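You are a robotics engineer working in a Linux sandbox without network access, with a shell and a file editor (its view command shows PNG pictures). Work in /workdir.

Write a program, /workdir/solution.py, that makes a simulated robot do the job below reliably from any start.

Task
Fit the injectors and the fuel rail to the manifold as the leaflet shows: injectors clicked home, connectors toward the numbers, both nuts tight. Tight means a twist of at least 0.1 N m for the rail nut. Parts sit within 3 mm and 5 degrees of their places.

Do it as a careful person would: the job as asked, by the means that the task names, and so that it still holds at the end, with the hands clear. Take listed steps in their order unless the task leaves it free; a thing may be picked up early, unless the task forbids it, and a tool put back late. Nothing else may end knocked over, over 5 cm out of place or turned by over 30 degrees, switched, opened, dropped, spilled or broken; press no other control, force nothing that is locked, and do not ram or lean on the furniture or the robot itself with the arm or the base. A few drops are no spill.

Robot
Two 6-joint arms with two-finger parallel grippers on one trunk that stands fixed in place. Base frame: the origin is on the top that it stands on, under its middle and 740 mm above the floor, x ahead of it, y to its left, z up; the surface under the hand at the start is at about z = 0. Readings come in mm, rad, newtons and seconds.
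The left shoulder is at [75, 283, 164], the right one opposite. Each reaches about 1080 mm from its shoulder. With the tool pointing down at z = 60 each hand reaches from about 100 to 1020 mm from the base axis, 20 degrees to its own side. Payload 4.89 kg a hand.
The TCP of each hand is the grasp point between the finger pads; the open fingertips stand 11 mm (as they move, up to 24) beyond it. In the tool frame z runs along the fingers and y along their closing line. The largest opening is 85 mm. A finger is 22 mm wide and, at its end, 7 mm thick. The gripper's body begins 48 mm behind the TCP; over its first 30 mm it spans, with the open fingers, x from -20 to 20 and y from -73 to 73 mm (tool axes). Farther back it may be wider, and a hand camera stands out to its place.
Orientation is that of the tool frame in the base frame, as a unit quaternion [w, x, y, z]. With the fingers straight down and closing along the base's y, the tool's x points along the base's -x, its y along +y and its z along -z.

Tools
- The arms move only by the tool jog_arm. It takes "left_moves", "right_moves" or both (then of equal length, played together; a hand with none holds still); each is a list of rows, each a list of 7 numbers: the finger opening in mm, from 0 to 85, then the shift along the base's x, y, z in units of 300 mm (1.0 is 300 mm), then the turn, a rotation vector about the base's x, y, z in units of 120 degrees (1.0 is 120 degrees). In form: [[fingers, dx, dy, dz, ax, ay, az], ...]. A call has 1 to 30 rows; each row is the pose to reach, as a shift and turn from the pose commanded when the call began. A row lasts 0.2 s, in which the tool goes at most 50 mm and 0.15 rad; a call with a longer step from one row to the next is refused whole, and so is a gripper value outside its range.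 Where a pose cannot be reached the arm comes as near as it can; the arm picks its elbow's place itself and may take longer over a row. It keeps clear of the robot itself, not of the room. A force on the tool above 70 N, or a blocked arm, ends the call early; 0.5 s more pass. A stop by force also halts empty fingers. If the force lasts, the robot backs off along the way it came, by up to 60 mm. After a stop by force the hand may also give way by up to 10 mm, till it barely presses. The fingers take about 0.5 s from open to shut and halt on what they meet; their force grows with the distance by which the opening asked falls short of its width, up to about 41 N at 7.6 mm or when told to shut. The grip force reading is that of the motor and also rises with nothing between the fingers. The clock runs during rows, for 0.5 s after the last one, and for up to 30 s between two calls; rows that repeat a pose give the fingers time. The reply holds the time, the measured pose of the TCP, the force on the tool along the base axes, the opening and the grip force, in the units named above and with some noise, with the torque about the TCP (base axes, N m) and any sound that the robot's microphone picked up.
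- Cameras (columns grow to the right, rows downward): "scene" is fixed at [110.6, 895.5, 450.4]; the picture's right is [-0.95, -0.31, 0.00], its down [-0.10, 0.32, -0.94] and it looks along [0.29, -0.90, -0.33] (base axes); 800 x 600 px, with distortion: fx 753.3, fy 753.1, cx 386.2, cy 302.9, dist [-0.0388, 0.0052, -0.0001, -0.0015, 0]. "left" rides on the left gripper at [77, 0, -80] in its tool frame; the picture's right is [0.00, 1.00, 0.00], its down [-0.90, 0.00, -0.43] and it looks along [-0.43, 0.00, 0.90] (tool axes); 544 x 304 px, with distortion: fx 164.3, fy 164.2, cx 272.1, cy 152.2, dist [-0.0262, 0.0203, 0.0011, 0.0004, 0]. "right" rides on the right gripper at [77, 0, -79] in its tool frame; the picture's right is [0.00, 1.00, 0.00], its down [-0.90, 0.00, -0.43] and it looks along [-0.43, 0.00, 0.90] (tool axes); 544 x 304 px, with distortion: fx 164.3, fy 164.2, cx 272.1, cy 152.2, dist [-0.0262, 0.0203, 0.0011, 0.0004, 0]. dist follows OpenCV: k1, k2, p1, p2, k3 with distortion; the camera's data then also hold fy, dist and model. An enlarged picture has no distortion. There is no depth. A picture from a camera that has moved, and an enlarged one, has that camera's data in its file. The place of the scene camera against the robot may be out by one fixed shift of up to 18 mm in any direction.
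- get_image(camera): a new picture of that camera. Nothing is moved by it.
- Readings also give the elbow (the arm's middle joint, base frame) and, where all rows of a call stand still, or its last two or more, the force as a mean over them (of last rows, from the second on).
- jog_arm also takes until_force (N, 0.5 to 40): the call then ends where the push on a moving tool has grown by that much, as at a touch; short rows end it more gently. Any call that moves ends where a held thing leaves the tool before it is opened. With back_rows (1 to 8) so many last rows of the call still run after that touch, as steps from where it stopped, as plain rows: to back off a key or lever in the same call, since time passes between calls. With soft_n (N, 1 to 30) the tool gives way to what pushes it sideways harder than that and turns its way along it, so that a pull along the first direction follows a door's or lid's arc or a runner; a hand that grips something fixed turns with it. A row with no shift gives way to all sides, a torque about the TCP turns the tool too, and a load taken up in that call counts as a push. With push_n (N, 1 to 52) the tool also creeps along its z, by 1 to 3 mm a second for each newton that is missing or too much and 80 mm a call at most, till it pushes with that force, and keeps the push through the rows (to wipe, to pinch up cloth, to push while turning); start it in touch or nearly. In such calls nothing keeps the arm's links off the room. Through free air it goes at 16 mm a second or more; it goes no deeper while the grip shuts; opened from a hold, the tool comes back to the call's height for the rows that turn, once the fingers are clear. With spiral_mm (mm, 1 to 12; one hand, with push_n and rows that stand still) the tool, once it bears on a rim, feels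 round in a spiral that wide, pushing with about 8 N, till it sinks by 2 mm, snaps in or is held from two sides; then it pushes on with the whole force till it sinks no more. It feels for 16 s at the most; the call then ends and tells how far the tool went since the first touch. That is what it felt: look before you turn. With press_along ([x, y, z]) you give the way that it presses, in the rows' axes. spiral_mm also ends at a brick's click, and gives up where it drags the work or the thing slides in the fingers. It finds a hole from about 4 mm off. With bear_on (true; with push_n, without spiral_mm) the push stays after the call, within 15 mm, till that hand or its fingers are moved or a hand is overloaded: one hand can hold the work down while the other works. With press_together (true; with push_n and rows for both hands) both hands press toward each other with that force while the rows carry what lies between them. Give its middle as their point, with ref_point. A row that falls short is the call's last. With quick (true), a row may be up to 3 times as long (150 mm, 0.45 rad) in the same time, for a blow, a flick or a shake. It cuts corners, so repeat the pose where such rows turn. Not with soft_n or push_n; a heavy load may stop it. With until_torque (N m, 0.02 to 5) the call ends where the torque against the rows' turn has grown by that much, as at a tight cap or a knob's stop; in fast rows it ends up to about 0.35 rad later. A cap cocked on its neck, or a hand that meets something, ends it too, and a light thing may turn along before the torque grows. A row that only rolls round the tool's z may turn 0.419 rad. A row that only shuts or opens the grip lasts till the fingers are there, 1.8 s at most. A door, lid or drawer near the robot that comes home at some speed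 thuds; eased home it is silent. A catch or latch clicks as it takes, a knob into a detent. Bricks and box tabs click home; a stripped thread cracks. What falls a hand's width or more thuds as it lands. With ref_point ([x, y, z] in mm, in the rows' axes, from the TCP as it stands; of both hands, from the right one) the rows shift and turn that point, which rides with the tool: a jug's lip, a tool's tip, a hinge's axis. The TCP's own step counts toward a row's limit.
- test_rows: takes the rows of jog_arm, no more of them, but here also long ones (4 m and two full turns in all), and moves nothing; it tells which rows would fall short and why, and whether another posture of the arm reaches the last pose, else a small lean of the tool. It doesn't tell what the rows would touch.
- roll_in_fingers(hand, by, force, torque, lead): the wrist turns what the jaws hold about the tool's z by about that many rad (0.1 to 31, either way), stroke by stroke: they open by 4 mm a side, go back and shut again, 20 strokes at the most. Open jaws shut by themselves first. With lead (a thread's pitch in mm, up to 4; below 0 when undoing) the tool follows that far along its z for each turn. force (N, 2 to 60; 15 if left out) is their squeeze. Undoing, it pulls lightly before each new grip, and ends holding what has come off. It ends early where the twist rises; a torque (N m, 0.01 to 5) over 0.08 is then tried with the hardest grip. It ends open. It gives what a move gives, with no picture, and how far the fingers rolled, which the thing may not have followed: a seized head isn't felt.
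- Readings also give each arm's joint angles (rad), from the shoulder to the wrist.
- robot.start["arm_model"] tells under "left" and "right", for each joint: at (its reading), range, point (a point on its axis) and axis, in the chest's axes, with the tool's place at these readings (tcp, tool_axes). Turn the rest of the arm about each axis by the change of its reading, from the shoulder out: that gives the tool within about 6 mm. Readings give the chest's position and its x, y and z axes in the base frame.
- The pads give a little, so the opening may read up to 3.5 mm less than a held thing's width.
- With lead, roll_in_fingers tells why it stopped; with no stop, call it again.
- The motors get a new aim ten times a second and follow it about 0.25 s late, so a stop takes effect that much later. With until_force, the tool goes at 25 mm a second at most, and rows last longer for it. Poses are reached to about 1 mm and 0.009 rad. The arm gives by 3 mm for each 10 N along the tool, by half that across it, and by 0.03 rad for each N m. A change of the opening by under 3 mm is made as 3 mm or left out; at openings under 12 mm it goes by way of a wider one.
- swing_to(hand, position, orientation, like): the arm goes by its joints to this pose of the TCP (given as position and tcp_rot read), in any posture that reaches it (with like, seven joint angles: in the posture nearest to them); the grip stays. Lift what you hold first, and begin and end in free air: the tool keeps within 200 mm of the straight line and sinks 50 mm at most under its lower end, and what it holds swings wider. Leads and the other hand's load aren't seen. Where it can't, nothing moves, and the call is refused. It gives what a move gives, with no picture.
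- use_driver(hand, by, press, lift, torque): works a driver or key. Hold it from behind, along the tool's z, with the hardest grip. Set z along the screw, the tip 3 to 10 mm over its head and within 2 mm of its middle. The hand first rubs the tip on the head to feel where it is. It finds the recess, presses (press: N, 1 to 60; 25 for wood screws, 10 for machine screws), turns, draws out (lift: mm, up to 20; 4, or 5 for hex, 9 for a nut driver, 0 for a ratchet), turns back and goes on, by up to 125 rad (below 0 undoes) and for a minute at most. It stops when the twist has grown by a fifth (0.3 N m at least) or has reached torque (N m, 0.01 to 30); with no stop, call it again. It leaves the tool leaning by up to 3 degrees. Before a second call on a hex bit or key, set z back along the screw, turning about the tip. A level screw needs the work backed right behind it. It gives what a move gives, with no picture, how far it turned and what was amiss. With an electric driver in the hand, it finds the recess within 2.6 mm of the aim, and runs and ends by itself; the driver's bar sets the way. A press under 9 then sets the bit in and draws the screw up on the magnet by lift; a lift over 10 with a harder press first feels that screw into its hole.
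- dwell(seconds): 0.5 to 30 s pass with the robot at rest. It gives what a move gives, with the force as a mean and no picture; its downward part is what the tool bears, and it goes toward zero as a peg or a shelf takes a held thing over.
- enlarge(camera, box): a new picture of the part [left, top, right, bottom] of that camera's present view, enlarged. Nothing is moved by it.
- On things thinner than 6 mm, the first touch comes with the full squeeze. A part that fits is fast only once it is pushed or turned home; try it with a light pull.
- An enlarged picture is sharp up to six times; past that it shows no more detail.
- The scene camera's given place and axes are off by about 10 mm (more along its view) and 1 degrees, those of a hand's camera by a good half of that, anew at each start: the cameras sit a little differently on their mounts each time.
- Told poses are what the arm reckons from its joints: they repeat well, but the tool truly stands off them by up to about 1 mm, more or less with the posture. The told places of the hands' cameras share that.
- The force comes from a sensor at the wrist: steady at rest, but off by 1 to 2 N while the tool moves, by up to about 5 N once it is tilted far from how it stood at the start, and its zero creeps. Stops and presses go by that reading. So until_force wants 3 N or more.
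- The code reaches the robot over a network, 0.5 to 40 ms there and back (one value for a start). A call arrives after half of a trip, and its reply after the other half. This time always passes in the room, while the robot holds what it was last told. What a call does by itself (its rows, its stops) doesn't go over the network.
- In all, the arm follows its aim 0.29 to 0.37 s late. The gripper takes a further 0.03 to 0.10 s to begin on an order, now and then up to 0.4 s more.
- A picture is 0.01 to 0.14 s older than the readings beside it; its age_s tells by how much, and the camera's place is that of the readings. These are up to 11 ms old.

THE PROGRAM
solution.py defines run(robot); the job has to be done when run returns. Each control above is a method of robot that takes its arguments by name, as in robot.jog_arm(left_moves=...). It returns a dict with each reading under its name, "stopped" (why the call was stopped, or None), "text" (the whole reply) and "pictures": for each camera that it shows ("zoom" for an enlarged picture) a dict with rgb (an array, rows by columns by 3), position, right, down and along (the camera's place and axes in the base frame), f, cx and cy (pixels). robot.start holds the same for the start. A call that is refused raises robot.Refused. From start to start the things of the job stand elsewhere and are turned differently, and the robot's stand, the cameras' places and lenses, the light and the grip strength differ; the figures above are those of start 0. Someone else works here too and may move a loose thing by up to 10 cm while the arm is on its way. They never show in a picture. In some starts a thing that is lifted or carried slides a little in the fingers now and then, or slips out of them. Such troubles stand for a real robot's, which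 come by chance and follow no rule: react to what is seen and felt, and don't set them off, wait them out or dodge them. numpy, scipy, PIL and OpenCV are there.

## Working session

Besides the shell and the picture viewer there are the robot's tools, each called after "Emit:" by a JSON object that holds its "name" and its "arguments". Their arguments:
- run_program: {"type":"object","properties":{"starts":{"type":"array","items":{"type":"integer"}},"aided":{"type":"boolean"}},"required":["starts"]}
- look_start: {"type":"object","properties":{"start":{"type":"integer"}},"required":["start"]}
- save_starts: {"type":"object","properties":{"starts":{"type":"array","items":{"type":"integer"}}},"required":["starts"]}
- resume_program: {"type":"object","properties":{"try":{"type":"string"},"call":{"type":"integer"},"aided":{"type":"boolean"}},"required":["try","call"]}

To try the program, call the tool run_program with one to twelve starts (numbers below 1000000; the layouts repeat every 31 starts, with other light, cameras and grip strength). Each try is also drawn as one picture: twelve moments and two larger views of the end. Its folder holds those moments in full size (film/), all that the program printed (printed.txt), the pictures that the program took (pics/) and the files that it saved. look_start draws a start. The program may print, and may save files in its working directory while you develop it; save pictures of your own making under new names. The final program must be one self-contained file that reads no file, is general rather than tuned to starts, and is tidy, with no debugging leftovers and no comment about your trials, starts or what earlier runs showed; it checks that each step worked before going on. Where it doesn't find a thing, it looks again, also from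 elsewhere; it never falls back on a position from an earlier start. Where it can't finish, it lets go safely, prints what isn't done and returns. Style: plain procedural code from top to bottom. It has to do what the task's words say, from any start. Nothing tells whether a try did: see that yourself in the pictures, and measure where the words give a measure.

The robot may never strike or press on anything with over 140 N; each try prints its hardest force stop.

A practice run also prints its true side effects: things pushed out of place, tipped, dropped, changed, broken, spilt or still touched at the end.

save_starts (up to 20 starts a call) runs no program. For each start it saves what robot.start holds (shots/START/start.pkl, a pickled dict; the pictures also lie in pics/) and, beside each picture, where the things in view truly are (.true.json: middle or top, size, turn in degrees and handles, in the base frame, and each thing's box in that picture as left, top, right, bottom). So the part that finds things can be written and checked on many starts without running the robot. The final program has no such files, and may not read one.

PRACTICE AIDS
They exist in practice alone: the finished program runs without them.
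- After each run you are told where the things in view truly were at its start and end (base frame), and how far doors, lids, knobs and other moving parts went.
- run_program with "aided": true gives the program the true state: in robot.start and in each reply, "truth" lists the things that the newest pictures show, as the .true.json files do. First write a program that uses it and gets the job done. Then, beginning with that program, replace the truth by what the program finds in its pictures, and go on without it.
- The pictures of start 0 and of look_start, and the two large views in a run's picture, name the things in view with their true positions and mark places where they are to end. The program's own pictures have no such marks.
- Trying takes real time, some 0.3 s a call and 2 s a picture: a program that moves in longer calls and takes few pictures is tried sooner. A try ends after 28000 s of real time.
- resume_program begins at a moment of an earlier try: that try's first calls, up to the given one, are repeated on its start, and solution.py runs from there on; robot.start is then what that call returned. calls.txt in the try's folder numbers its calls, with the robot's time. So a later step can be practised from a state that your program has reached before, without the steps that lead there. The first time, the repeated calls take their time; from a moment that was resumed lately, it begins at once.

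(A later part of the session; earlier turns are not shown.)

```bash
cd /workdir && cat src/50_picking.py src/52_fitting.py
```

```text
# ---------------------------------------------------------------- picking up

# The tool in the injector's frame when it holds the body from the inlet's end.
END_GRIP = pose((0, 0, 23.5), np.diag([1.0, -1.0, -1.0]))
SWINGS = (-0.7, -1.5, 0.1, -2.2)
sought = []     # the poses of the parts that a hand has gone for
misses = []     # the hand and the tool pose of each grip that has failed


def backed(tool, by):
    return tool @ pose((0, 0, -by))


def grips_at(frame, spot, cost, closings, leans, width, play, depths):
    """Grips from above on a point of a part: cost, tool pose, opening and the width to be held.

    The fingers open by one of the plays more than the width, and their tips go past the point by one of the
    depths; the first of each is the best.
    """
    grips = []
    for closing, (roll, tilt) in itertools.product(closings, leans):
        across = frame[:3, :3] @ closing
        along = unit(DOWN - across * (DOWN @ across))
        tool = pose(place(frame, spot), np.stack([np.cross(across, along), across, along], 1))
        tool = tool @ pose(turn=(roll, 0, 0)) @ pose(turn=(0, tilt, 0))
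        for (rank, more), depth in itertools.product(enumerate(play), depths):
            grip = backed(tool, fingertip(width) - depth)
            if place(grip, gripper_cloud(width + more))[:, 2].min() > 1.2:
                grips.append((cost + rank + 4 * abs(roll) + 3 * abs(tilt) + (depths[0] - depth) ** 2 / 10, grip, width + more, width))
    return grips


def grips_for(shape, frame):
    tilts = (0, -0.25, 0.25, -0.5, 0.5)
    if shape is RAIL:
        sides = [side for side in np.vstack([np.eye(3)[::2], -np.eye(3)[::2]]) if abs(frame[2, :3] @ side) < 0.75]
        return [grip for y in (0, -12, 12, -38, 38, -76, 76, -114, 114)
                for grip in grips_at(frame, (0, y, 24), abs(y) / 8, sides, [(0, tilt) for tilt in tilts], 18, (22, 10), (13, 9, 5))]
    across = unit(frame[:3, :3].T @ np.cross(frame[:3, 2], UP))
    if shape is NUT:
        flats, leans = [level(0, 0, np.pi / 6 + k * np.pi / 3)[:3, 0] for k in range(6)], [(0, tilt) for tilt in tilts]
        if frame[2, 2] > 0.7:
            return grips_at(frame, (0, 0, 8), 0, flats, leans, 13, (15, 8), (4, 2, 0))
        if frame[2, 2] < -0.7:
            return grips_at(frame, (0, 0, 0), 0, flats, leans, 18, (12, 6), (7, 4))
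        # On its side it is taken so that the camera will be uppermost when it is stood up.
        return [grip for cost, closing in ((0, across), (6, -across))
                for grip in grips_at(frame, (0, 0, 14), cost, [closing], leans, 15, (15, 8), (5, 3.5, 2))]
    # The sleeve is the best place on an injector, as it leaves the body free for the other hand.
    leans = list(itertools.product((0, -0.18, 0.18, -0.35, 0.35), tilts))
    grips = [(-2, frame @ END_GRIP, 32, 20)] if frame[2, 2] > 0.5 else []
    return grips + [grip for z, cost, width in ((-17, 0, 19), (-23, 1, 19), (-33, 6, 13), (32, 3, 13), (38, 5, 13))
                    for grip in grips_at(frame, (0, 0, z), cost, (across, -across), leans, width, (13, 6), (7.5, 5.5, 3.5, 2))]


def choose_grip(name, hands=HANDS, swings=SWINGS):
    """The best grip on a part that has room: its cost, its hand, how the other arm is parked, and the grip; or None."""
    options, (shape, frame) = [], world[name]
    near = [thing for thing in world.values() if distance_to(*thing, frame[None, :3, 3], 150)[0] < 150]
    grips = grips_for(shape, frame)
    for hand in hands:
        ways = solve(hand, [backed(grip[1], by) for grip in grips for by in (0, 4, 12, 25, 50)]).reshape(-1, 5, 6)
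        extras = np.zeros(len(grips))
        if shape is RAIL:
            extras = 20 * np.isnan(solve(hand, [rail_seat(hand) @ inverse(frame) @ grip[1] for grip in grips])).any(1)
        for grip, way, extra in zip(grips, ways, extras):
            if not np.isnan(way).any():
                cost = (grip[0] + extra + 0.3 * abs(way[0, 5]) + 0.15 * abs(way[0, 5] - joints_of(hand)[5])
                        + abs(grip[1][1, 3] - SHOULDER[1] * MIRROR[hand][1]) / 1000)
                cost += sum(3 + 3 * (gap(tool, grip[1])[1] < 0.4) for side, tool in misses
                            if side == hand and gap(tool, grip[1])[0] < 50)
                options.append((cost, hand, way, grip))
    best = None
    for cost, hand, way, grip in sorted(options, key=lambda option: option[0]):
        if best and cost >= best[0]:
            break
        fingers = place(grip[1], gripper_cloud(grip[2]))
        if any(distance_to(*thing, fingers, 5).min() < 0.7 for thing in near):
            continue
        if shape is INJECTOR and grip[0] >= 0:
            cost += 6 * (distance_to(gripper_shape(32), frame @ END_GRIP, place(grip[1], gripper_cloud(19)), 5).min() < 3)
        for swing in swings:
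            room = clearance(hand, way, grip[2], other=None if swing is None else (parked(OTHER[hand], swing), 60))
            if room.min() > 0.7 and room[-1] > 6:
                cost += max(0, 4.5 - room[1:].min())
                if not best or cost < best[0]:
                    best = (cost, hand, swing, grip)
                break
    return best


def close_on(robot, hand, width):
    """Shuts the fingers; tells whether they hold something of about this width."""
    set_fingers(robot, hand, 0, 3)
    return width - 4.5 < reading[hand + "_opening"] < width + 3.5


def sight(shape, frame, view):
    """The pose of the part that lies about there in a view; None if there is none."""
    if shape is RAIL:
        seen = [found for found in [spot_rail([view], [frame])] if found is not None]
    elif shape is NUT:
        seen = [best_fit(NUT, spun(spot), [view], ON_TABLE)[0] for spot in spot_nuts(view)]
    else:
        seen = spot_injectors(view)
    away = [np.linalg.norm((middle_of(found) - middle_of(frame))[:2]) for found in seen]
    return seen[np.argmin(away)] if seen and min(away) < (70 if shape is RAIL else 30) else None


def freedom(shape, frame):
    """How far a part's pose may be off: one that stands flat on the table can only slide and turn."""
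    return ON_TABLE if shape is not INJECTOR and abs(frame[2, 3]) < 0.01 and frame[2, 2] > 0.9999 else FREE / 3


def tried(frame):
    """How often a hand has gone for a part at this place."""
    return sum(gap(frame, earlier)[0] < 30 for earlier in sought)


def inspect(robot, name):
    """Measures a loose part from two sides; gives the views. A part that isn't there any more is forgotten."""
    shape, frame = world[name]
    choice = choose_grip(name)
    hand, swing = choice[1:3] if choice else ("right" if frame[1, 3] > 0 else "left", -1.5)
    park(robot, OTHER[hand], swing)
    distance = 320 if shape is RAIL else 200
    first = slant(2.4 * len(sought), 0.35) if tried(frame) > 1 else DOWN
    views = [look(robot, hand, corners(shape, frame), distance, [first] + ring(0.25) + ring(0.5) + ring(0.8), 25, [name])]
    found = sight(shape, frame, views[0])
    if found is None:
        del world[name]
        leads.append(frame)
        raise Trouble(f"the {name} isn't where it was")
    world[name] = (shape, found)
    first = unit(found[:3, 3] - camera_of(views[0])[:3, 3])
    directions = [direction for direction in ring(0.55, 12) + ring(0.3) + ring(0.8) if direction @ first < 0.92]
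    views.append(look(robot, hand, corners(shape, found), distance, directions, 22, [name], prefer=0))
    best = best_fit(shape, spun(found, ALL_ROUND if shape is INJECTOR else (0,)), views, freedom(shape, found))
    if best[1] < (0.85 if shape is NUT else 0.7 if shape is RAIL else 0.62):
        other = best_fit(shape, any_poses(shape, views, best[0]), views, FREE / 3)
        log('any pose', six(other[0]), round(best[1], 2), round(other[1], 2), truly(shape, other[0]))
        if merit(shape, views, *other) > merit(shape, views, *best) + 0.05:
            best = other
    world[name] = (shape, confirm(shape, best[0], views))
    return views


def confirm(shape, frame, views):
    """The part's pose from all these views, if the newest shows it where the others did."""
    found, share = best_fit(shape, [frame], views, freedom(shape, frame))
    newest = fit(shape, found, views[-1:], FREE / 100, [max(2, round(0.6 * pixels_per_mm(views[-1], found[:3, 3])))])[1]
    log('confirm', six(found), round(share, 2), round(newest, 2), six(inverse(frame) @ found), truly(shape, found))
    if min(share, newest) < 0.4:
        raise Trouble("the part has moved")
    return found


def pick(robot, name):
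    """Picks up a loose part; gives the hand that holds it."""
    views, shape = inspect(robot, name), world[name][0]
    choice = choose_grip(name)
    if choice is None:
        raise Trouble(f"there is no room to grip the {name}")
    _, hand, swing, (_, tool, _, _) = choice
    try:
        park(robot, OTHER[hand], swing)
        travel(robot, hand, backed(tool, 50), 50)
        views.append(snap(robot, hand, corners(*world[name], 8), [name]))
        world[name] = (shape, confirm(*world[name], views))
        choice = choose_grip(name, [hand], [None])
        if choice is None:
            raise Trouble(f"there is no room to grip the {name}")
        _, tool, opening, width = choice[3]
        log('grip', hand, swing, round(choice[0], 1), six(inverse(world[name][1]) @ tool), opening)
        travel(robot, hand, backed(tool, 50), opening)
        straight(robot, hand, tool, step=5, until_force=8)
        if not close_on(robot, hand, width):
            raise Trouble(f"the {name} isn't gripped")
    except Trouble:
        misses.append((hand, tool))
        raise
    held[hand] = (shape, inverse(tool) @ world.pop(name)[1])
    straight(robot, hand, backed(tool, 50), step=10)
    return hand


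def load_of(hand):
    return tool_pose(hand) @ held[hand][1]


def carry_to(robot, hand, goal, **options):
    """Takes the held part straight to a pose."""
    straight(robot, hand, goal @ inverse(held[hand][1]), **options)


def feel_to(robot, hand, goal, force):
    """Takes the held part slowly toward a pose until it touches."""
    return jog(robot, hand, line(aims[hand], goal @ inverse(held[hand][1]), 3)[:30], until_force=force)


def let_go(robot, hand, name, rise=50):
    """Opens the fingers and draws back; the part is entered under this name."""
    world[name] = (held[hand][0], load_of(hand))
    del held[hand]
    set_fingers(robot, hand, max(width_of(hand) + 16, 32))
    straight(robot, hand, backed(tool_pose(hand), rise), step=30)


def awry(shape, frame):
    """How far a part is from the way up in which it is best picked."""
    if shape is RAIL:
        # It has to be rolled over its back, as its tabs bar the other way.
        return abs((np.arctan2(frame[2, 0], frame[2, 2]) + np.pi / 2) % (2 * np.pi) - np.pi / 2) + abs(frame[2, 1])
    return abs(frame[2, 2]) if shape is INJECTOR else -frame[2, 2]


def put_down(robot, hand):
    """Lays the held part on a free place of the table, leaning the hand so that it is best to pick again."""
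    shape, in_hand = held[hand]
    leans = itertools.product(np.linspace(-1.1, 1.1, 45) if shape is RAIL else (0,), np.linspace(-0.7, 1.2, 77))
    frames = [pose(turn=(roll, 0, 0)) @ pose(turn=(0, tilt, 0)) @ pose(turn=DOWNWARD) @ in_hand for roll, tilt in leans]
    frame = pose(turn=min(frames, key=lambda frame: awry(shape, frame))[:3, :3])
    points = np.vstack([place(frame, cloud(shape)), place(frame @ inverse(in_hand), gripper_cloud(width_of(hand)))])
    frame[2, 3] = -points[:, 2].min()
    goals = np.array([level(x, y, yaw) @ frame for x, y, yaw in
                      itertools.product(range(150, 600, 40), range(-460, 461, 40), np.arange(8) * np.pi / 4)])
    tools = goals @ inverse(in_hand)
    joints = np.stack([solve(hand, shifted(tools, UP * 40)), solve(hand, backed(tools, 50)), solve(hand, tools)], 1)
    costs = np.linalg.norm(joints - joints_of(hand), axis=2).mean(1) + abs(goals[:, 1, 3]) / 500
    body = place(inverse(frame), points[points[:, 2] < points[:, 2].min() + 40][::5])
    for k in np.argsort(costs)[:np.isfinite(costs).sum()]:
        if (all(distance_to(*thing, place(goals[k], body)).min() > 40 for thing in world.values())
                and (clearance(hand, joints[k], width_of(hand) + 16) > (17, 8, -2)).all()):
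            travel(robot, hand, shifted(tools[k], UP * 40))
            feel_to(robot, hand, shifted(goals[k], DOWN * 6), 5)
            return let_go(robot, hand, loose_name(shape))
    raise Trouble("there is no free place on the table")


def fetch(robot, kind, tries):
    """Gives a hand that holds a part of this kind. The more tries have failed, the wider it looks."""
    if held:
        return next(iter(held))
    if leads and kind == "rail":
        # A rail that falls may push the leaflet aside.
        find_leaflet(robot)
    while leads:
        look_around(robot, leads.pop())
    if tries % 4 == 3 or not loose(kind):
        for name in loose(kind):
            del world[name]
        survey(robot, slant(2.4 * tries, 0.4) if tries > 1 else DOWN, SWINGS[tries % 2])
    if not loose(kind):
        raise Trouble(f"no {kind} is found")
    name = min(loose(kind), key=lambda name: (tried(world[name][1]), gap(world[name][1], world["manifold"][1])[0]))
    sought.append(world[name][1])
    return pick(robot, name)


def fetch_upright(robot, kind, tries):
    """Gives a hand that holds a nut or the rail from its top, near its middle."""
    hand = fetch(robot, kind, tries)
    grip = inverse(held[hand][1])
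    if grip[2, 2] > -0.85 or abs(grip[1, 3]) > 30:
        put_down(robot, hand)
        raise Trouble(f"the {kind} had to be laid down to be gripped anew")
    return hand


# ---------------------------------------------------------------- fitting a held part

INJECTOR_HEIGHT, RAIL_HEIGHT = 72.0, 96.0
TAB_TOP, THREAD_TOP = 130.0, 137.7
# How far the rail can be off while flat pads hold its sides, and a part while it is in or over its seat.
BETWEEN_PADS = np.array([0.1, 8, 8, 0.1, 0.003, 0.003])
IN_SEAT = np.array([0.5, 0.5, 8, 0.1, 0.005, 0.15])


def injector_seat(hand, number):
    return manifolds[hand] @ level(0, BORES[number], np.pi, INJECTOR_HEIGHT)


def rail_seat(hand):
    return manifolds[hand] @ level(0, 0, 0, RAIL_HEIGHT)


def nut_seat(hand, number, height=TAB_TOP):
    return manifolds[hand] @ level(*STUDS[number], 0, height)


def both_views(robot, shape, frame, margin, skip=()):
    """Pictures of a part from those hands that see it."""
    views = [snap(robot, hand, corners(shape, frame, margin), skip) for hand in HANDS
             if np.linalg.norm(tool_pose(hand)[:3, 3] - frame[:3, 3]) < 400]
    views = [view for view in views if len(outline(shape, frame, view)[0]) > 12]
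    if not views:
        raise Trouble("no camera sees the part")
    return views


def measure(robot, hand):
    """Finds with both cameras how the held part lies in the hand; it may have slid, or swung about the pads."""
    shape, before, pads = held[hand][0], load_of(hand), tool_pose(hand) @ pose((0, 0, 15))
    views, spread = both_views(robot, shape, before, 10), BETWEEN_PADS if shape is RAIL else FREE / 4
    guesses = spun(before, (0, -0.4, 0.4) if shape is INJECTOR else (0,))
    if shape is RAIL:
        guesses = [turned @ pose((0, 0, 24), (0, roll, 0)) @ pose((0, 0, -24))
                   for turned in spun(before, (0, np.pi)) for roll in np.arange(4) * np.pi / 2]
    frame, share = best_fit(shape, guesses, views, spread)
    log('measured', six(inverse(before) @ frame), round(share, 2), truly(shape, frame))
    for swings, enough in (((-0.3, -0.15, -0.06, 0, 0.06, 0.15, 0.3), 0.62), (np.linspace(-3, 3, 31), 0.45)):
        if share < enough or (enough > 0.6 and gap(frame, before)[0] > 2.5):
            guesses = [pads @ pose((0, 0, sink), (0, swing, 0)) @ inverse(pads) @ before for swing in swings for sink in (0, 5)]
            frame, share = best_fit(shape, guesses + [frame], views, spread)
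            if shape is INJECTOR:
                frame, share = best_fit(shape, spun(frame, ALL_ROUND), views, spread)
            log('measured anew', six(inverse(before) @ frame), round(share, 2), truly(shape, frame))
    if share < 0.45:
        raise Trouble("the part isn't seen in the hand")
    held[hand] = (shape, inverse(tool_pose(hand)) @ frame)
    if frame[:3, 2] @ before[:3, 2] < np.cos(0.3) or gap(frame, before)[1] > 1:
        raise Trouble("the part has turned in the hand")
    return frame


def room_beside(hand, tools, other_joints):
    """The room that a hand has at these poses, with the other arm in a posture."""
    joints = solve(hand, tools)
    if np.isnan(joints).any():
        return -np.inf
    return clearance(hand, joints, 30, set(world) - {"mast", "leaflet"}, (other_joints, 60), {}).min()


def give_way(robot, hand, tools):
    """Parks the other arm, unless it stands high and leaves room for these poses of a hand."""
    other = OTHER[hand]
    if tool_pose(other)[2, 3] < 250 or room_beside(hand, tools, joints_of(other)) < 18:
        park(robot, other, max(SWINGS, key=lambda swing: room_beside(hand, tools, parked(other, swing))))


def offer(robot, hand, seat, height):
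    """Holds the part over its seat, where the other hand's camera watches it if it can get there."""
    shape, tool = held[hand][0], seat @ inverse(held[hand][1])
    give_way(robot, hand, [tool, shifted(tool, UP * height)])
    travel(robot, hand, shifted(tool, UP * height))
    directions = [slant(-MIRROR[hand][1] * toward, angle) for angle in (1.0, 0.8) for toward in (1.0, 0.7, 1.3, 0.4, 1.7, 2.1, 2.5)]
    for distance in (300, 360) if shape is RAIL else (220, 300):
        with contextlib.suppress(Trouble):
            move_to_see(robot, OTHER[hand], corners(shape, load_of(hand), 4), distance, directions)
            break
    measure(robot, hand)


def check_seated(robot, name, seat):
    """Looks whether a part that was let go sits in its seat; if so, it no longer counts as loose."""
    shape = world[name][0]
    guesses = [shifted(seat, UP * rise) for rise in (0, 6, 12, 20)] + spun(seat, [np.pi])
    frame, share = best_fit(shape, guesses, both_views(robot, shape, seat, 4, [name]), IN_SEAT)
    log('seated', six(inverse(seat) @ frame), round(share, 2), truly(shape, frame))
    far, turned = gap(frame, seat)
    if share < 0.45 or far > 2.8 or turned > 0.07:
        raise Trouble("the part doesn't sit right")
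    del world[name]


def clicked(reply):
    return any(line.startswith("heard") and ("snap" in line or "click" in line) for line in reply["text"].splitlines())


def push(robot, hand, force, **options):
    """Pushes down where the hand is; tells whether something clicked."""
    return clicked(jog(robot, hand, [aims[hand]] * 6, push_n=force, press_along=DOWN.tolist(), **options))


def lower(robot, hand, seat, height, slack):
    """Lowers the held part from a height to within a slack of its seat; tells whether something clicked."""
    carry_to(robot, hand, shifted(seat, UP * height))
    home = clicked(feel_to(robot, hand, shifted(seat, DOWN * 6), 6))
    log('touch', six(inverse(seat) @ load_of(hand)))
    for options in ({"soft_n": 2}, {"soft_n": 2}, {"spiral_mm": 4}):
        if not home and load_of(hand)[2, 3] > seat[2, 3] + slack:
            home = push(robot, hand, 10, **options)
            log('eased', options, six(inverse(seat) @ load_of(hand)))
    if not home and load_of(hand)[2, 3] > seat[2, 3] + slack:
        raise Trouble("the part doesn't go in")
    return home
```

```bash
cd /workdir && cat src/55_injectors.py src/60_rail.py src/65_nuts.py src/70_run.py; cat dev/r.sh dev/inject.py dev/ed.py; ls dev
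```

```text
# ---------------------------------------------------------------- the injectors


def meeting(giver):
    """Tool poses of the giver and the taker at which both have room to pass the held injector on, or None."""
    taker, side = OTHER[giver], -MIRROR[giver][1]
    frames = []
    spots = itertools.product((230, 330), (0, -80, 80), (200, 290))
    for spot, toward, angle, spin in itertools.product(spots, (0, -0.5, 0.5), (0.8, 0.5, 1.1), range(12)):
        lean = unit(np.cross(DOWN, slant(side * np.pi / 2 + toward, angle))) * angle
        frames.append(pose(spot, lean) @ level(0, 0, spin * np.pi / 6))
    frames = np.array(frames)
    gives, takes = frames @ inverse(held[giver][1]), frames @ END_GRIP
    give_joints, leave_joints = solve(giver, gives), solve(giver, backed(gives, 70))
    take_joints, wait_joints = solve(taker, takes), solve(taker, backed(takes, 70))
    costs = (np.linalg.norm(give_joints - joints_of(giver), axis=1) + np.linalg.norm(take_joints - parked(taker, 0.2), axis=1)
             + frames[:, 2, 3] / 200 + 0 * (wait_joints + leave_joints).sum(1))
    for joints in (give_joints, take_joints):
        costs += 4 * np.clip(0.35 - np.minimum(joints - LOWEST, HIGHEST - joints), 0, 1).sum(1)
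    for k in np.argsort(costs)[:min(150, np.isfinite(costs).sum())]:
        if (clearance(taker, take_joints[k], 32, other=(give_joints[k], 19), loads={})[0] > 0
                and clearance(giver, give_joints[k], 19, other=(wait_joints[k], 60))[0] > 15
                and clearance(giver, leave_joints[k], 30, other=(take_joints[k], 20), loads={})[0] > 10
                and clearance(taker, wait_joints[k], 60, other=(give_joints[k], 19))[0] > 15):
            return gives[k], takes[k]
    return None


def hand_over(robot, giver):
    """Passes the injector to the other hand, which takes it from the inlet's end."""
    taker, places = OTHER[giver], meeting(giver)
    if places is None:
        put_down(robot, giver)
        raise Trouble("the injector can't be passed on as it is held")
    give, take = places
    travel(robot, giver, give)
    travel(robot, taker, backed(take, 70), 60)
    frame = measure(robot, giver)
    take = frame @ END_GRIP
    log('room', clearance(taker, solve(taker, take), 32, loads={}))
    if not clearance(taker, np.nan_to_num(solve(taker, take)), 32, loads={})[0] > -4:
        raise Trouble("the injector has shifted in the hand")
    straight(robot, taker, backed(take, 45), 32)
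    straight(robot, taker, take, step=5, until_force=8)
    if not close_on(robot, taker, 20):
        raise Trouble("the other hand doesn't get hold of the injector")
    log('both', reading[taker + '_ft_force'], reading[giver + '_ft_force'], reading[taker + '_opening'], reading[giver + '_opening'])
    del held[giver]
    held[taker] = (INJECTOR, inverse(tool_pose(taker)) @ frame)
    set_fingers(robot, giver, 30)
    straight(robot, giver, backed(aims[giver], 70), step=12)
    return taker


def by_its_end(hand):
    far, turned = gap(inverse(held[hand][1]), END_GRIP)
    return far < 8 and turned < 0.4


def press_on_top(robot, hand, frame):
    """Presses an injector that stands in its bore with shut fingers; tells whether it clicked."""
    top = frame @ END_GRIP @ pose((0, 0, END_GRIP[2, 3] - 37.5 - fingertip(0)))
    straight(robot, hand, backed(top, 12), 0)
    set_fingers(robot, hand, 0)
    jog(robot, hand, line(aims[hand], backed(top, -6), 3), until_force=6)
    home = any(push(robot, hand, force) for force in (35, 44, 52))
    straight(robot, hand, backed(top, 25))
    return home


def fit_injector(robot, tries):
    """Fits an injector to the free bore that is nearest to the hand's own side."""
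    hand = fetch(robot, "injector", tries)
    if not by_its_end(hand):
        hand = hand_over(robot, hand)
    free = [number for number in range(4) if f"injector {number + 1}" not in world]
    number = min(free, key=lambda number: MIRROR[hand][1] * injector_seat(hand, number)[1, 3])
    seat, name = injector_seat(hand, number), loose_name(INJECTOR)
    offer(robot, hand, seat, 45)
    home = lower(robot, hand, seat, 26, 4)
    if not home and abs(heading(inverse(seat) @ measure(robot, hand))) > 0.055:
        raise Trouble("the injector has turned in the hand")
    for force in (18, 28, 38):
        if not home and load_of(hand)[2, 3] > seat[2, 3] - 3:
            home = push(robot, hand, force, soft_n=3)
    log('pressed', home, six(inverse(seat) @ load_of(hand)))
    let_go(robot, hand, name)
    if not (home or press_on_top(robot, hand, seat)):
        raise Trouble("the injector doesn't click")
    check_seated(robot, name, seat)
    world[f"injector {number + 1}"] = (INJECTOR, seat)


# ---------------------------------------------------------------- the rail


def fit_rail(robot, tries):
    hand = fetch_upright(robot, "rail", tries)
    seat, name = rail_seat(hand), loose_name(RAIL)
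    offer(robot, hand, seat, 42)
    lower(robot, hand, seat, 27, 3.5)
    push(robot, hand, 15, soft_n=3)
    log('pressed', six(inverse(seat) @ load_of(hand)))
    let_go(robot, hand, name)
    check_seated(robot, name, seat)
    world["rail"] = (RAIL, seat)


# ---------------------------------------------------------------- the nuts

PITCH, TWIST = 1.25, 0.25
ON_STUD = np.array([0.25, 0.25, 5, 1e-3, 1e-3, 0.5])


def set_on_stud(robot, hand, number):
    """Lowers the held nut over a stud, down to its thread."""
    seats = np.array(spun(nut_seat(hand, number, THREAD_TOP), np.arange(24) * np.pi / 12))
    tools = seats @ inverse(held[hand][1])
    # The other hand should look through the gap between the fingers.
    costs = abs(solve(hand, tools)[:, 5]) + 4 * abs(tools[:, :3, 1] @ slant(-MIRROR[hand][1], np.pi / 2))
    seat = seats[np.nan_to_num(costs, nan=99).argmin()]
    offer(robot, hand, seat, 28)
    lower(robot, hand, seat, 14, 3)
    let_go(robot, hand, f"nut {number + 1}", 40)


def wrench_pose(hand, frame):
    """The tool upright on a nut, its fingers over two flats and its wrist free to roll."""
    tools = np.array(spun(frame, np.arange(6) * np.pi / 3)) @ pose((0, 0, 5.5 + fingertip(13)), DOWNWARD)
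    return tools[np.nan_to_num(abs(solve(hand, tools)[:, 5]), nan=99).argmin()]


def roll(robot, hand, by):
    """Turns the nut between the fingers; tells whether it has stopped at the full twist."""
    reply = note(robot.roll_in_fingers(hand=hand, by=by, force=20, torque=TWIST, lead=PITCH * np.sign(by)))
    aims[hand], openings[hand] = tool_pose(hand), width_of(hand)
    return "torque asked for" in (reply["stopped"] or "")


def see_nut(robot, hand, number):
    """Looks at a stud from just above; gives the pose of the nut on it."""
    name = f"nut {number + 1}"
    travel(robot, hand, backed(wrench_pose(hand, world[name][1]), 35), 26)
    view = snap(robot, hand, corners(*world[name], 8), [name])
    guesses = [guess for height in (TAB_TOP, 133, 136, 139) for guess in spun(nut_seat(hand, number, height))]
    frame, share = best_fit(NUT, guesses, [view], ON_STUD)
    log('nut', six(inverse(guesses[0]) @ frame), round(share, 2), truly(NUT, frame))
    if share < 0.5:
        leads.append(world.pop(name)[1])
        raise Trouble("the nut isn't on its stud")
    world[name] = (NUT, frame)
    return frame


def fit_nut(robot, tries, number):
    name = f"nut {number + 1}"
    if name not in world:
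        set_on_stud(robot, fetch_upright(robot, "nut", tries), number)
    hand = HANDS[(number + tries // 3) % 2]
    give_way(robot, hand, spun(wrench_pose(hand, world[name][1]), np.arange(-2.5, 2.6, 0.5)))
    tight = False
    for _ in range(7):
        frame = see_nut(robot, hand, number)
        if tight and frame[2, 3] < TAB_TOP + 1.5:
            return
        tool = wrench_pose(hand, frame)
        straight(robot, hand, backed(tool, 20))
        straight(robot, hand, tool, step=5, until_force=8)
        if tight:
            # It is tight above its seat, so it has not found its thread.
            roll(robot, hand, -2 * np.pi)
        tight = roll(robot, hand, 19) and roll(robot, hand, 3)
        straight(robot, hand, backed(tool_pose(hand), 35))
    raise Trouble("the nut doesn't get tight")


# ---------------------------------------------------------------- the job


def prepare(robot, tries):
    """Finds the manifold, the leaflet and the parts."""
    find_manifold(robot)
    view = find_leaflet(robot)
    for hand in reversed(HANDS):
        park(robot, OTHER[hand])
        calibrate(robot, hand)
    world["leaflet"] = (LEAFLET, flatten(fit(LEAFLET, world["leaflet"][1], [view], ON_TABLE)[0]))
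    survey(robot)
    log('survey', *(f"\n   {name} {six(frame)} {truly(shape, frame)}" for name, (shape, frame) in world.items()))


def make_room(robot, tries):
    """Moves away the parts that couldn't be gripped once others are fitted."""
    injectors = {f"injector {k + 1}": (INJECTOR, injector_seat("left", k)) for k in range(4)}
    for kind, fitted in (("injector", injectors), ("nut", dict(injectors, rail=(RAIL, rail_seat("left"))))):
        for name in loose(kind):
            if gap(world[name][1], world["manifold"][1])[0] < 300:
                world.update(fitted)
                reachable = choose_grip(name)
                for other in fitted:
                    del world[other]
                if not reachable:
                    put_down(robot, pick(robot, name))


def recover(robot, keep):
    """Brings both hands into free air. A part that is held is laid down, unless it is to be kept."""
    for hand in sorted(HANDS, key=lambda hand: hand in held):
        if hand not in held and openings[hand] < 20:
            set_fingers(robot, hand, max(width_of(hand) + 12, 26))
        away = shifted(tool_pose(hand), UP * 45) if hand in held else backed(tool_pose(hand), 60)
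        joints = np.vstack([joints_of(hand), solve(hand, away)])
        if not np.isnan(joints).any() and np.diff(clearance(hand, joints, width_of(hand)))[0] > 3:
            jog(robot, hand, line(aims[hand], away, 8), until_force=25)
    if not keep:
        for hand in list(held):
            put_down(robot, hand)


def look_over(robot, tries):
    """Looks at the whole work from in front."""
    hand = HANDS[tries % 2]
    park(robot, OTHER[hand])
    directions = [slant(toward, angle) for angle in (0.6, 0.35) for toward in (0, -0.6, 0.6, -1.2, 1.2)]
    move_to_see(robot, hand, corners(*world["rail"]), 360, directions, ["rail"])
    for name in [name for name in world if name.startswith(("injector", "rail", "nut"))]:
        shape, seat = world[name]
        frame, share = best_fit(shape, [seat], [snap(robot, hand, corners(shape, seat, 6), [name])], FREE / 30)
        log('last', name, six(inverse(seat) @ frame), round(share, 2), truly(shape, frame))
        if share < 0.35:
            raise Trouble(f"the {name} isn't seen in its place")


def finish(robot, tries):
    """Leaves both hands empty and high above the table."""
    for hand in list(held):
        put_down(robot, hand)
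    for hand in HANDS:
        if tool_pose(hand)[2, 3] < 250:
            park(robot, hand)


def attempt(robot, what, step, *arguments):
    """Tries a step until it works; tells whether it did."""
    for tries in range(14):
        try:
            if tries:
                recover(robot, keep=tries % 3 != 0)
            step(robot, tries, *arguments)
            checkpoint()
            return True
        except (Trouble, Dropped, robot.Refused) as trouble:
            print(f"{what}: {trouble}")
            log('TROUBLE', what, trouble)
            checkpoint()
    return False


def run(robot):
    robot = begin(robot)
    steps = [("finding the parts", prepare), ("making room", make_room)]
    steps += [(f"the {rank} injector", fit_injector) for rank in ("first", "second", "third", "fourth")]
    steps += [("the rail", fit_rail), ("the first nut", fit_nut, 0), ("the second nut", fit_nut, 1),
              ("trying the first nut again", fit_nut, 0), ("the last look", look_over)]
    steps = remaining(steps)
    while steps and attempt(robot, *steps[0]):
        steps.pop(0)
    attempt(robot, "clearing the hands", finish)
    print("Not done: " + ", ".join(step[0] for step in steps) if steps else "Done.")
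#!/bin/bash
# r.sh [checkpoint first-step [last-step]] : dev build, resuming if given
cd /workdir
if [ -n "$1" ]; then python3 -c "import sys; print('RESUME =', tuple(sys.argv[1:]))" "$@" > dev/_r.py; else : > dev/_r.py; fi
cat dev/_r.py $EXTRA > dev/_r2.py; dev/build.sh dev/_r2.py
# test only: lets held parts fall at random points of the way
_follow = follow
_budget = {'INJECTOR': 2, 'RAIL': 1, 'NUT': 1}
_rng = None
def follow(robot, hand, poses, opening=None, **options):
    global _rng
    if _rng is None: _rng = np.random.default_rng(int(abs(world['manifold'][1][0, 3]) * 10) if 'manifold' in world and 'loose' in ' '.join(world) else 0) if any(n.startswith('loose') for n in world) else None
    who = [f.name for f in _tb.extract_stack()[-4:-1]]
    if _rng is not None and hand in held and who[-1] == 'travel' and 'put_down' not in who:
        kind = _NAMES[id(held[hand][0])]
        if _budget[kind] and _rng.random() < (0.35 if kind == 'INJECTOR' else 0.8):
            _budget[kind] -= 1
            _follow(robot, hand, poses[:1 + _rng.integers(len(poses))], opening)
            log('INJECT drop', kind, six(load_of(hand)), 'in manifold', six(inverse(world['manifold'][1]) @ load_of(hand)))
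            note(robot.jog_arm(**{hand + '_moves': [[34.0, 0, 0, 0, 0, 0, 0]] * 3}))
            set_fingers(robot, hand, 0, 3)
    return _follow(robot, hand, poses, opening, **options)
def sub(path, old, new, count=1):
    path='/workdir/'+path; s=open(path).read(); assert s.count(old)>=1, (path, old); open(path,'w').write(s.replace(old,new,count))
def cut(path, start, end, new=''):
    path='/workdir/'+path; s=open(path).read(); a=s.index(start); b=s.index(end,a) if end else len(s); open(path,'w').write(s[:a]+new+s[b:])
XL0.npy
XR0.npy
__pycache__
_r.py
_r2.py
build.sh
cal0.py
debug.py
dims.py
ed.py
gaps.pkl
inject.py
lg.sh
lib.py
meas.py
meas2.py
meas3.py
mont.py
mshow.py
names.py
odd.sh
off.py
r.sh
sheet.py
show.py
t1.py
t10.py
t11.py
t12.py
t13.py
t14.py
t15.py
t16.py
t17.py
t18.py
t19.py
t2.py
t20.py
t21.py
t22.py
t3.py
t4.py
t5.py
t6.py
t7.py
t8.py
t9.py
vis.py
vm.py
vn.py
x1.py
x2.py
x3.py
x4.py
x5.py
x6.py
```

```bash
cd /workdir && cat dev/build.sh dev/debug.py dev/off.py dev/names.py dev/lg.sh dev/odd.sh; grep -n "log(\|checkpoint\|begin(\|remaining(" src/*.py | cut -c1-150; ls runs | tail -12; nproc
```

```text
#!/bin/bash
# build.sh [extra files appended after the debug section]
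cd /workdir; cat src/[0-9]*.py dev/debug.py "$@" > solution.py; python3 -c "import solution" && wc -l solution.py

# ======== development only
import pickle as _pk, time as _tm, traceback as _tb
np.set_printoptions(suppress=True, linewidth=200, precision=2)
_D = {'n': 0, 't0': _tm.time(), 'calls': 0, 'truth': None}
def six(T): return np.r_[T[:3,3].round(2),np.degrees(Rotation.from_matrix(T[:3,:3]).as_rotvec()).round(2)]
def log(*a):
    with open('log.txt', 'a') as f: print(f"[c{_D['calls']} t{reading.get('t',0):.0f} r{_tm.time()-_D['t0']:.0f}]", *a, file=f)
_NAMES = {id(v): k for k, v in list(globals().items()) if isinstance(v, list) and k.isupper()}
def _pack(things): return {k: (_NAMES.get(id(s), s), T) for k, (s, T) in things.items()}
def _unpack(things): return {k: (globals()[s] if isinstance(s, str) else s, T) for k, (s, T) in things.items()}
_make_view = make_view
def make_view(picture, hand, cover):
    v = _make_view(picture, hand, cover); v['picture'] = picture; _D['n'] += 1; v['n'] = _D['n']
    _pk.dump(dict(picture=picture, hand=hand, reading=dict(reading), mounts=dict(mounts), world=_pack(world), held=_pack(held), truth=_D['truth'], call=_D['calls'],
                  who=[f.name for f in _tb.extract_stack()[-6:-1]]), open(f"v{_D['n']:03d}.pkl", 'wb'))
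    return v
_fit = fit
def fit(shape, frame, views, *a, **k):
    T, s = _fit(shape, frame, views, *a, **k)
    rec = (_NAMES.get(id(shape), '?'), [v.get('n') for v in views], frame, T, s, dict(mounts), _tb.extract_stack()[-2].name)
    _pk.dump(rec, open('fits.pkl', 'ab'))
    return T, s
class _Spy:
    def __init__(self, robot): self._r = robot; self.start = robot.start; self.Refused = robot.Refused; _D['truth'] = robot.start.get('truth')
    def __getattr__(self, name):
        def call(**k):
            try: r = getattr(self._r, name)(**k)
            except self.Refused as e: log('REFUSED', name, e); raise
            _D['calls'] += 1
            if r.get('truth'): _D['truth'] = r['truth']
            opts = {a: b for a, b in k.items() if not a.endswith('_moves') and a not in ('box', 'camera')}
            extra = [l for l in r['text'].split('\n') if not l.startswith(('t:', 'left_', 'right_', 'chest', 'head pan')) and 'joints allow' not in l and 'of its own' not in l]
            if name != 'enlarge' and (opts or extra or r['stopped']):
                h = k.get('hand') or ('left' if 'left_moves' in k else 'right')
                log('  ', name, h, opts, '|', (r['stopped'] or '')[:75], '|', [e[:260] for e in extra if e != r['stopped']], r.get(h+'_position'), 'F', r.get(h+'_ft_force'), 'M', r.get(h+'_moment'), 'op', r.get(h+'_opening'), r.get(h+'_grip_force'))
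            return r
        return call
_jog = jog
def jog(robot, hand, poses, *a, **k):
    r = _jog(robot, hand, poses, *a, **k); far, turned = gap(tool_pose(hand), poses[-1])
    if far > 1.5 or turned > 0.02: log('   off', hand, six(inverse(poses[-1]) @ tool_pose(hand)), 'F', reading[hand + '_ft_force'])
    return r
def tr(kind, zmin=30): return [(t['centre'], t['yaw'], t['tilt']) for t in (_D['truth'] or []) if kind in t['name'] and 'leaflet' not in t['name'] and t['centre'][2] > zmin]
def checkpoint():
    _pk.dump(dict(mounts=dict(mounts), lenses={h: {k: v for k, v in l.items() if k not in ('maps', 'picture')} for h, l in lenses.items()}, world=_pack(world), held=_pack(held), aims=dict(aims), openings=dict(openings), calls=_D['calls'], extra={k: globals()[k] for k in ('manifolds',)}, leads=list(leads), step=_D.get('step')), open(f"state{_D['calls']:04d}.pkl", 'wb'))
def restore(robot, path):
    s = _pk.load(open('/workdir/runs/' + path, 'rb')); note(robot.start)
    mounts.update(s['mounts']); lenses.update(s['lenses']); world.update(_unpack(s['world'])); held.update(_unpack(s['held'])); aims.update(s['aims']); openings.update(s['openings']); _D['calls'] = s['calls']
    for k, v in s.get('extra', {}).items(): globals()[k].update(v)
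    leads.extend(s.get('leads', [])); [next(serials) for _ in range(100 + s['calls'])]

_CENTRE = {'INJECTOR': ('injector', (7, 0, 0)), 'RAIL': ('fuel rail', (19, -10.5, 17)), 'NUT': ('nut', (0, 0, 7))}
def truly(shape, frame):
    kind = _NAMES.get(id(shape))
    if kind not in _CENTRE or not _D['truth']: return ''
    word, c = _CENTRE[kind]; c = place(frame, c)
    ts = [t for t in _D['truth'] if word in t['name'] and 'leaflet' not in t['name']]
    if not ts: return 'T none'
    t = min(ts, key=lambda t: np.linalg.norm(c - t['centre']))
    return f"T-me {(np.array(t['centre']) - c).round(1)} yaw {t['yaw']} tilt {t['tilt']}/{np.degrees(np.arccos(frame[2, 2].clip(-1, 1))):.0f}"
RESUME = None   # (checkpoint, name of first step)
def begin(robot):
    robot = _Spy(robot)
    if RESUME: restore(robot, RESUME[0])
    else: wake(robot)
    return robot
def remaining(steps):
    if not RESUME: return steps
    names = [s[0] for s in steps]
    return steps[names.index(RESUME[1]):names.index(RESUME[2]) + 1 if len(RESUME) > 2 else None]
import sys, glob, pickle, os
exec(''.join(open(f).read() for f in sorted(glob.glob('/workdir/src/[0-9]*.py'))))
np.set_printoptions(suppress=True,linewidth=200,precision=2)
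def _unpack(things): return {k: (globals()[s] if isinstance(s, str) else s, T) for k, (s, T) in things.items()}
def load(f, skip=(), state=True):
    z=pickle.load(open(f,'rb'))
    if state:
        mounts.update(z['mounts']); reading.clear(); reading.update(z['reading']); world.clear(); world.update(_unpack(z['world'])); held.clear(); held.update(_unpack(z['held']))
    if skip=='all': skip=list(world)
    if skip=='loose': skip=[n for n in world if n.startswith('loose') or n in('rail','rack')]
    cover=cover_of(skip)
    v=make_view(z['picture'],z['hand'],cover); v['rgb']=z['picture']['rgb']; v['z']=z; v['file']=f
    return v
def overlay(v,items,sc=2,label=None):
    im=cv2.resize(v['rgb'][:,:,::-1],None,fx=sc,fy=sc,interpolation=cv2.INTER_CUBIC)
    for shape,T in items:
        try: P,px,n,c=outline(shape,T,v); o,w=seek_edges(v,px,n,c,2)
        except Exception as e: continue
        for p,oo,ww in zip(px,o,w):
            cv2.circle(im,tuple(((p+.5)*sc*16-8).round().astype(int)),int(10*sc),(0,255,0) if ww>.5 and abs(oo)<1.3 else (0,0,255),-1,cv2.LINE_AA,4)
    if label: cv2.putText(im,label,(4,14),cv2.FONT_HERSHEY_SIMPLEX,.45,(0,0,0),3); cv2.putText(im,label,(4,14),cv2.FONT_HERSHEY_SIMPLEX,.45,(0,255,255),1)
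    return im
def sheet(ims,cols,out='pics/a.png'):
    H=max(i.shape[0] for i in ims); W=max(i.shape[1] for i in ims); rows=(len(ims)+cols-1)//cols
    o=np.zeros((rows*H,cols*W,3),np.uint8)
    for k,i in enumerate(ims):
        r,c=divmod(k,cols); o[r*H:r*H+i.shape[0],c*W:c*W+i.shape[1]]=i
    cv2.imwrite('/workdir/'+out,o)
def six(T): return np.r_[T[:3,3].round(2),np.degrees(Rotation.from_matrix(T[:3,:3]).as_rotvec()).round(2)]
def fits(run):
    out=[]
    with open(run+'/fits.pkl','rb') as f:
        while True:
            try: out.append(pickle.load(f))
            except EOFError: return out
def state(path):
    s=pickle.load(open(path,'rb')); run=os.path.dirname(path)
    vs=[f for f in sorted(glob.glob(run+'/v*.pkl')) if pickle.load(open(f,'rb'))['call']<=s['calls']]
    load(vs[-1]); world.clear(); held.clear()
    mounts.update(s['mounts']); lenses.update(s['lenses']); world.update(_unpack(s['world'])); held.update(_unpack(s['held'])); aims.update(s['aims']); openings.update(s['openings'])
    for k, v in s.get('extra', {}).items(): globals()[k].update(v)
def log(*a): print(*a)
def truly(*a): return ''
# undefined and unused names in a file
import ast, builtins, sys
src=open(sys.argv[1]).read(); t=ast.parse(src)
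stored=set(); loaded=set()
for n in ast.walk(t):
    if isinstance(n,ast.Name): (loaded if isinstance(n.ctx,ast.Load) else stored).add(n.id)
    elif isinstance(n,(ast.FunctionDef,ast.ClassDef)): stored.add(n.name)
    elif isinstance(n,ast.arg): stored.add(n.arg)
    elif isinstance(n,ast.alias): stored.add((n.asname or n.name).split('.')[0])
    elif isinstance(n,ast.ExceptHandler) and n.name: stored.add(n.name)
print('undefined',loaded-stored-set(dir(builtins))); print('unused',stored-loaded-{'_','run'})
#!/bin/bash
# lg.sh RUN from to [width] : compact log
cat /workdir/runs/$1*/log.txt | grep -v "until_force': 8} |  | \[\]" | grep -v "   off " | awk -F'[c ]' -v a=$2 -v b=$3 '/^\[c/ && $2>=a && $2<=b' | sed "s/stopped in row \([0-9]*\) ([a-z]* hand): /row\1 /; s/the force on the tool changed by as much as[^|]*/FORCE /; s/'press_along': \[0.0, 0.0, -1.0\]//; s/ r[0-9]*\]/]/; s/  */ /g" | cut -c1-${4:-190}
#!/bin/bash
# odd.sh RUNGLOB : unusual replies
cd /workdir/runs; grep -E "REFUSED|\| \[['\"]" $1*/log.txt | grep -v "\['heard: snap'\] \|fingers rolled\|went since the first touch\|\['heard: thud'\]" | sed "s#/log.txt:##; s/ r[0-9]*\]/]/; s/approached as far as the arm can//; s/  */ /g" | cut -c1-${2:-220}
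src/20_vision.py:13:    maps = {"any": np.log(rgb + 25), "orange": orange[..., None],
src/50_picking.py:141:        log('any pose', six(other[0]), round(best[1], 2), round(other[1], 2), truly(shape, other[0]))
src/50_picking.py:152:    log('confirm', six(found), round(share, 2), round(newest, 2), six(inverse(frame) @ found), truly(shape, found))
src/50_picking.py:174:        log('grip', hand, swing, round(choice[0], 1), six(inverse(world[name][1]) @ tool), opening)
src/52_fitting.py:41:    log('measured', six(inverse(before) @ frame), round(share, 2), truly(shape, frame))
src/52_fitting.py:48:            log('measured anew', six(inverse(before) @ frame), round(share, 2), truly(shape, frame))
src/52_fitting.py:90:    log('seated', six(inverse(seat) @ frame), round(share, 2), truly(shape, frame))
src/52_fitting.py:110:    log('touch', six(inverse(seat) @ load_of(hand)))
src/52_fitting.py:114:            log('eased', options, six(inverse(seat) @ load_of(hand)))
src/55_injectors.py:40:    log('room', clearance(taker, solve(taker, take), 32, loads={}))
src/55_injectors.py:47:    log('both', reading[taker + '_ft_force'], reading[giver + '_ft_force'], reading[taker + '_opening'], reading[giver + '_open
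src/55_injectors.py:86:    log('pressed', home, six(inverse(seat) @ load_of(hand)))
src/60_rail.py:10:    log('pressed', six(inverse(seat) @ load_of(hand)))
src/65_nuts.py:39:    log('nut', six(inverse(guesses[0]) @ frame), round(share, 2), truly(NUT, frame))
src/70_run.py:13:    log('survey', *(f"\n   {name} {six(frame)} {truly(shape, frame)}" for name, (shape, frame) in world.items()))
src/70_run.py:53:        log('last', name, six(inverse(seat) @ frame), round(share, 2), truly(shape, frame))
src/70_run.py:74:            checkpoint()
src/70_run.py:78:            log('TROUBLE', what, trouble)
src/70_run.py:79:            checkpoint()
src/70_run.py:84:    robot = begin(robot)
src/70_run.py:89:    steps = remaining(steps)
023_start6
023_start7
023_start9
024_start1
025_start1
025_start11
025_start12
025_start16
025_start18
025_start2
025_start3
025_start4
2
```

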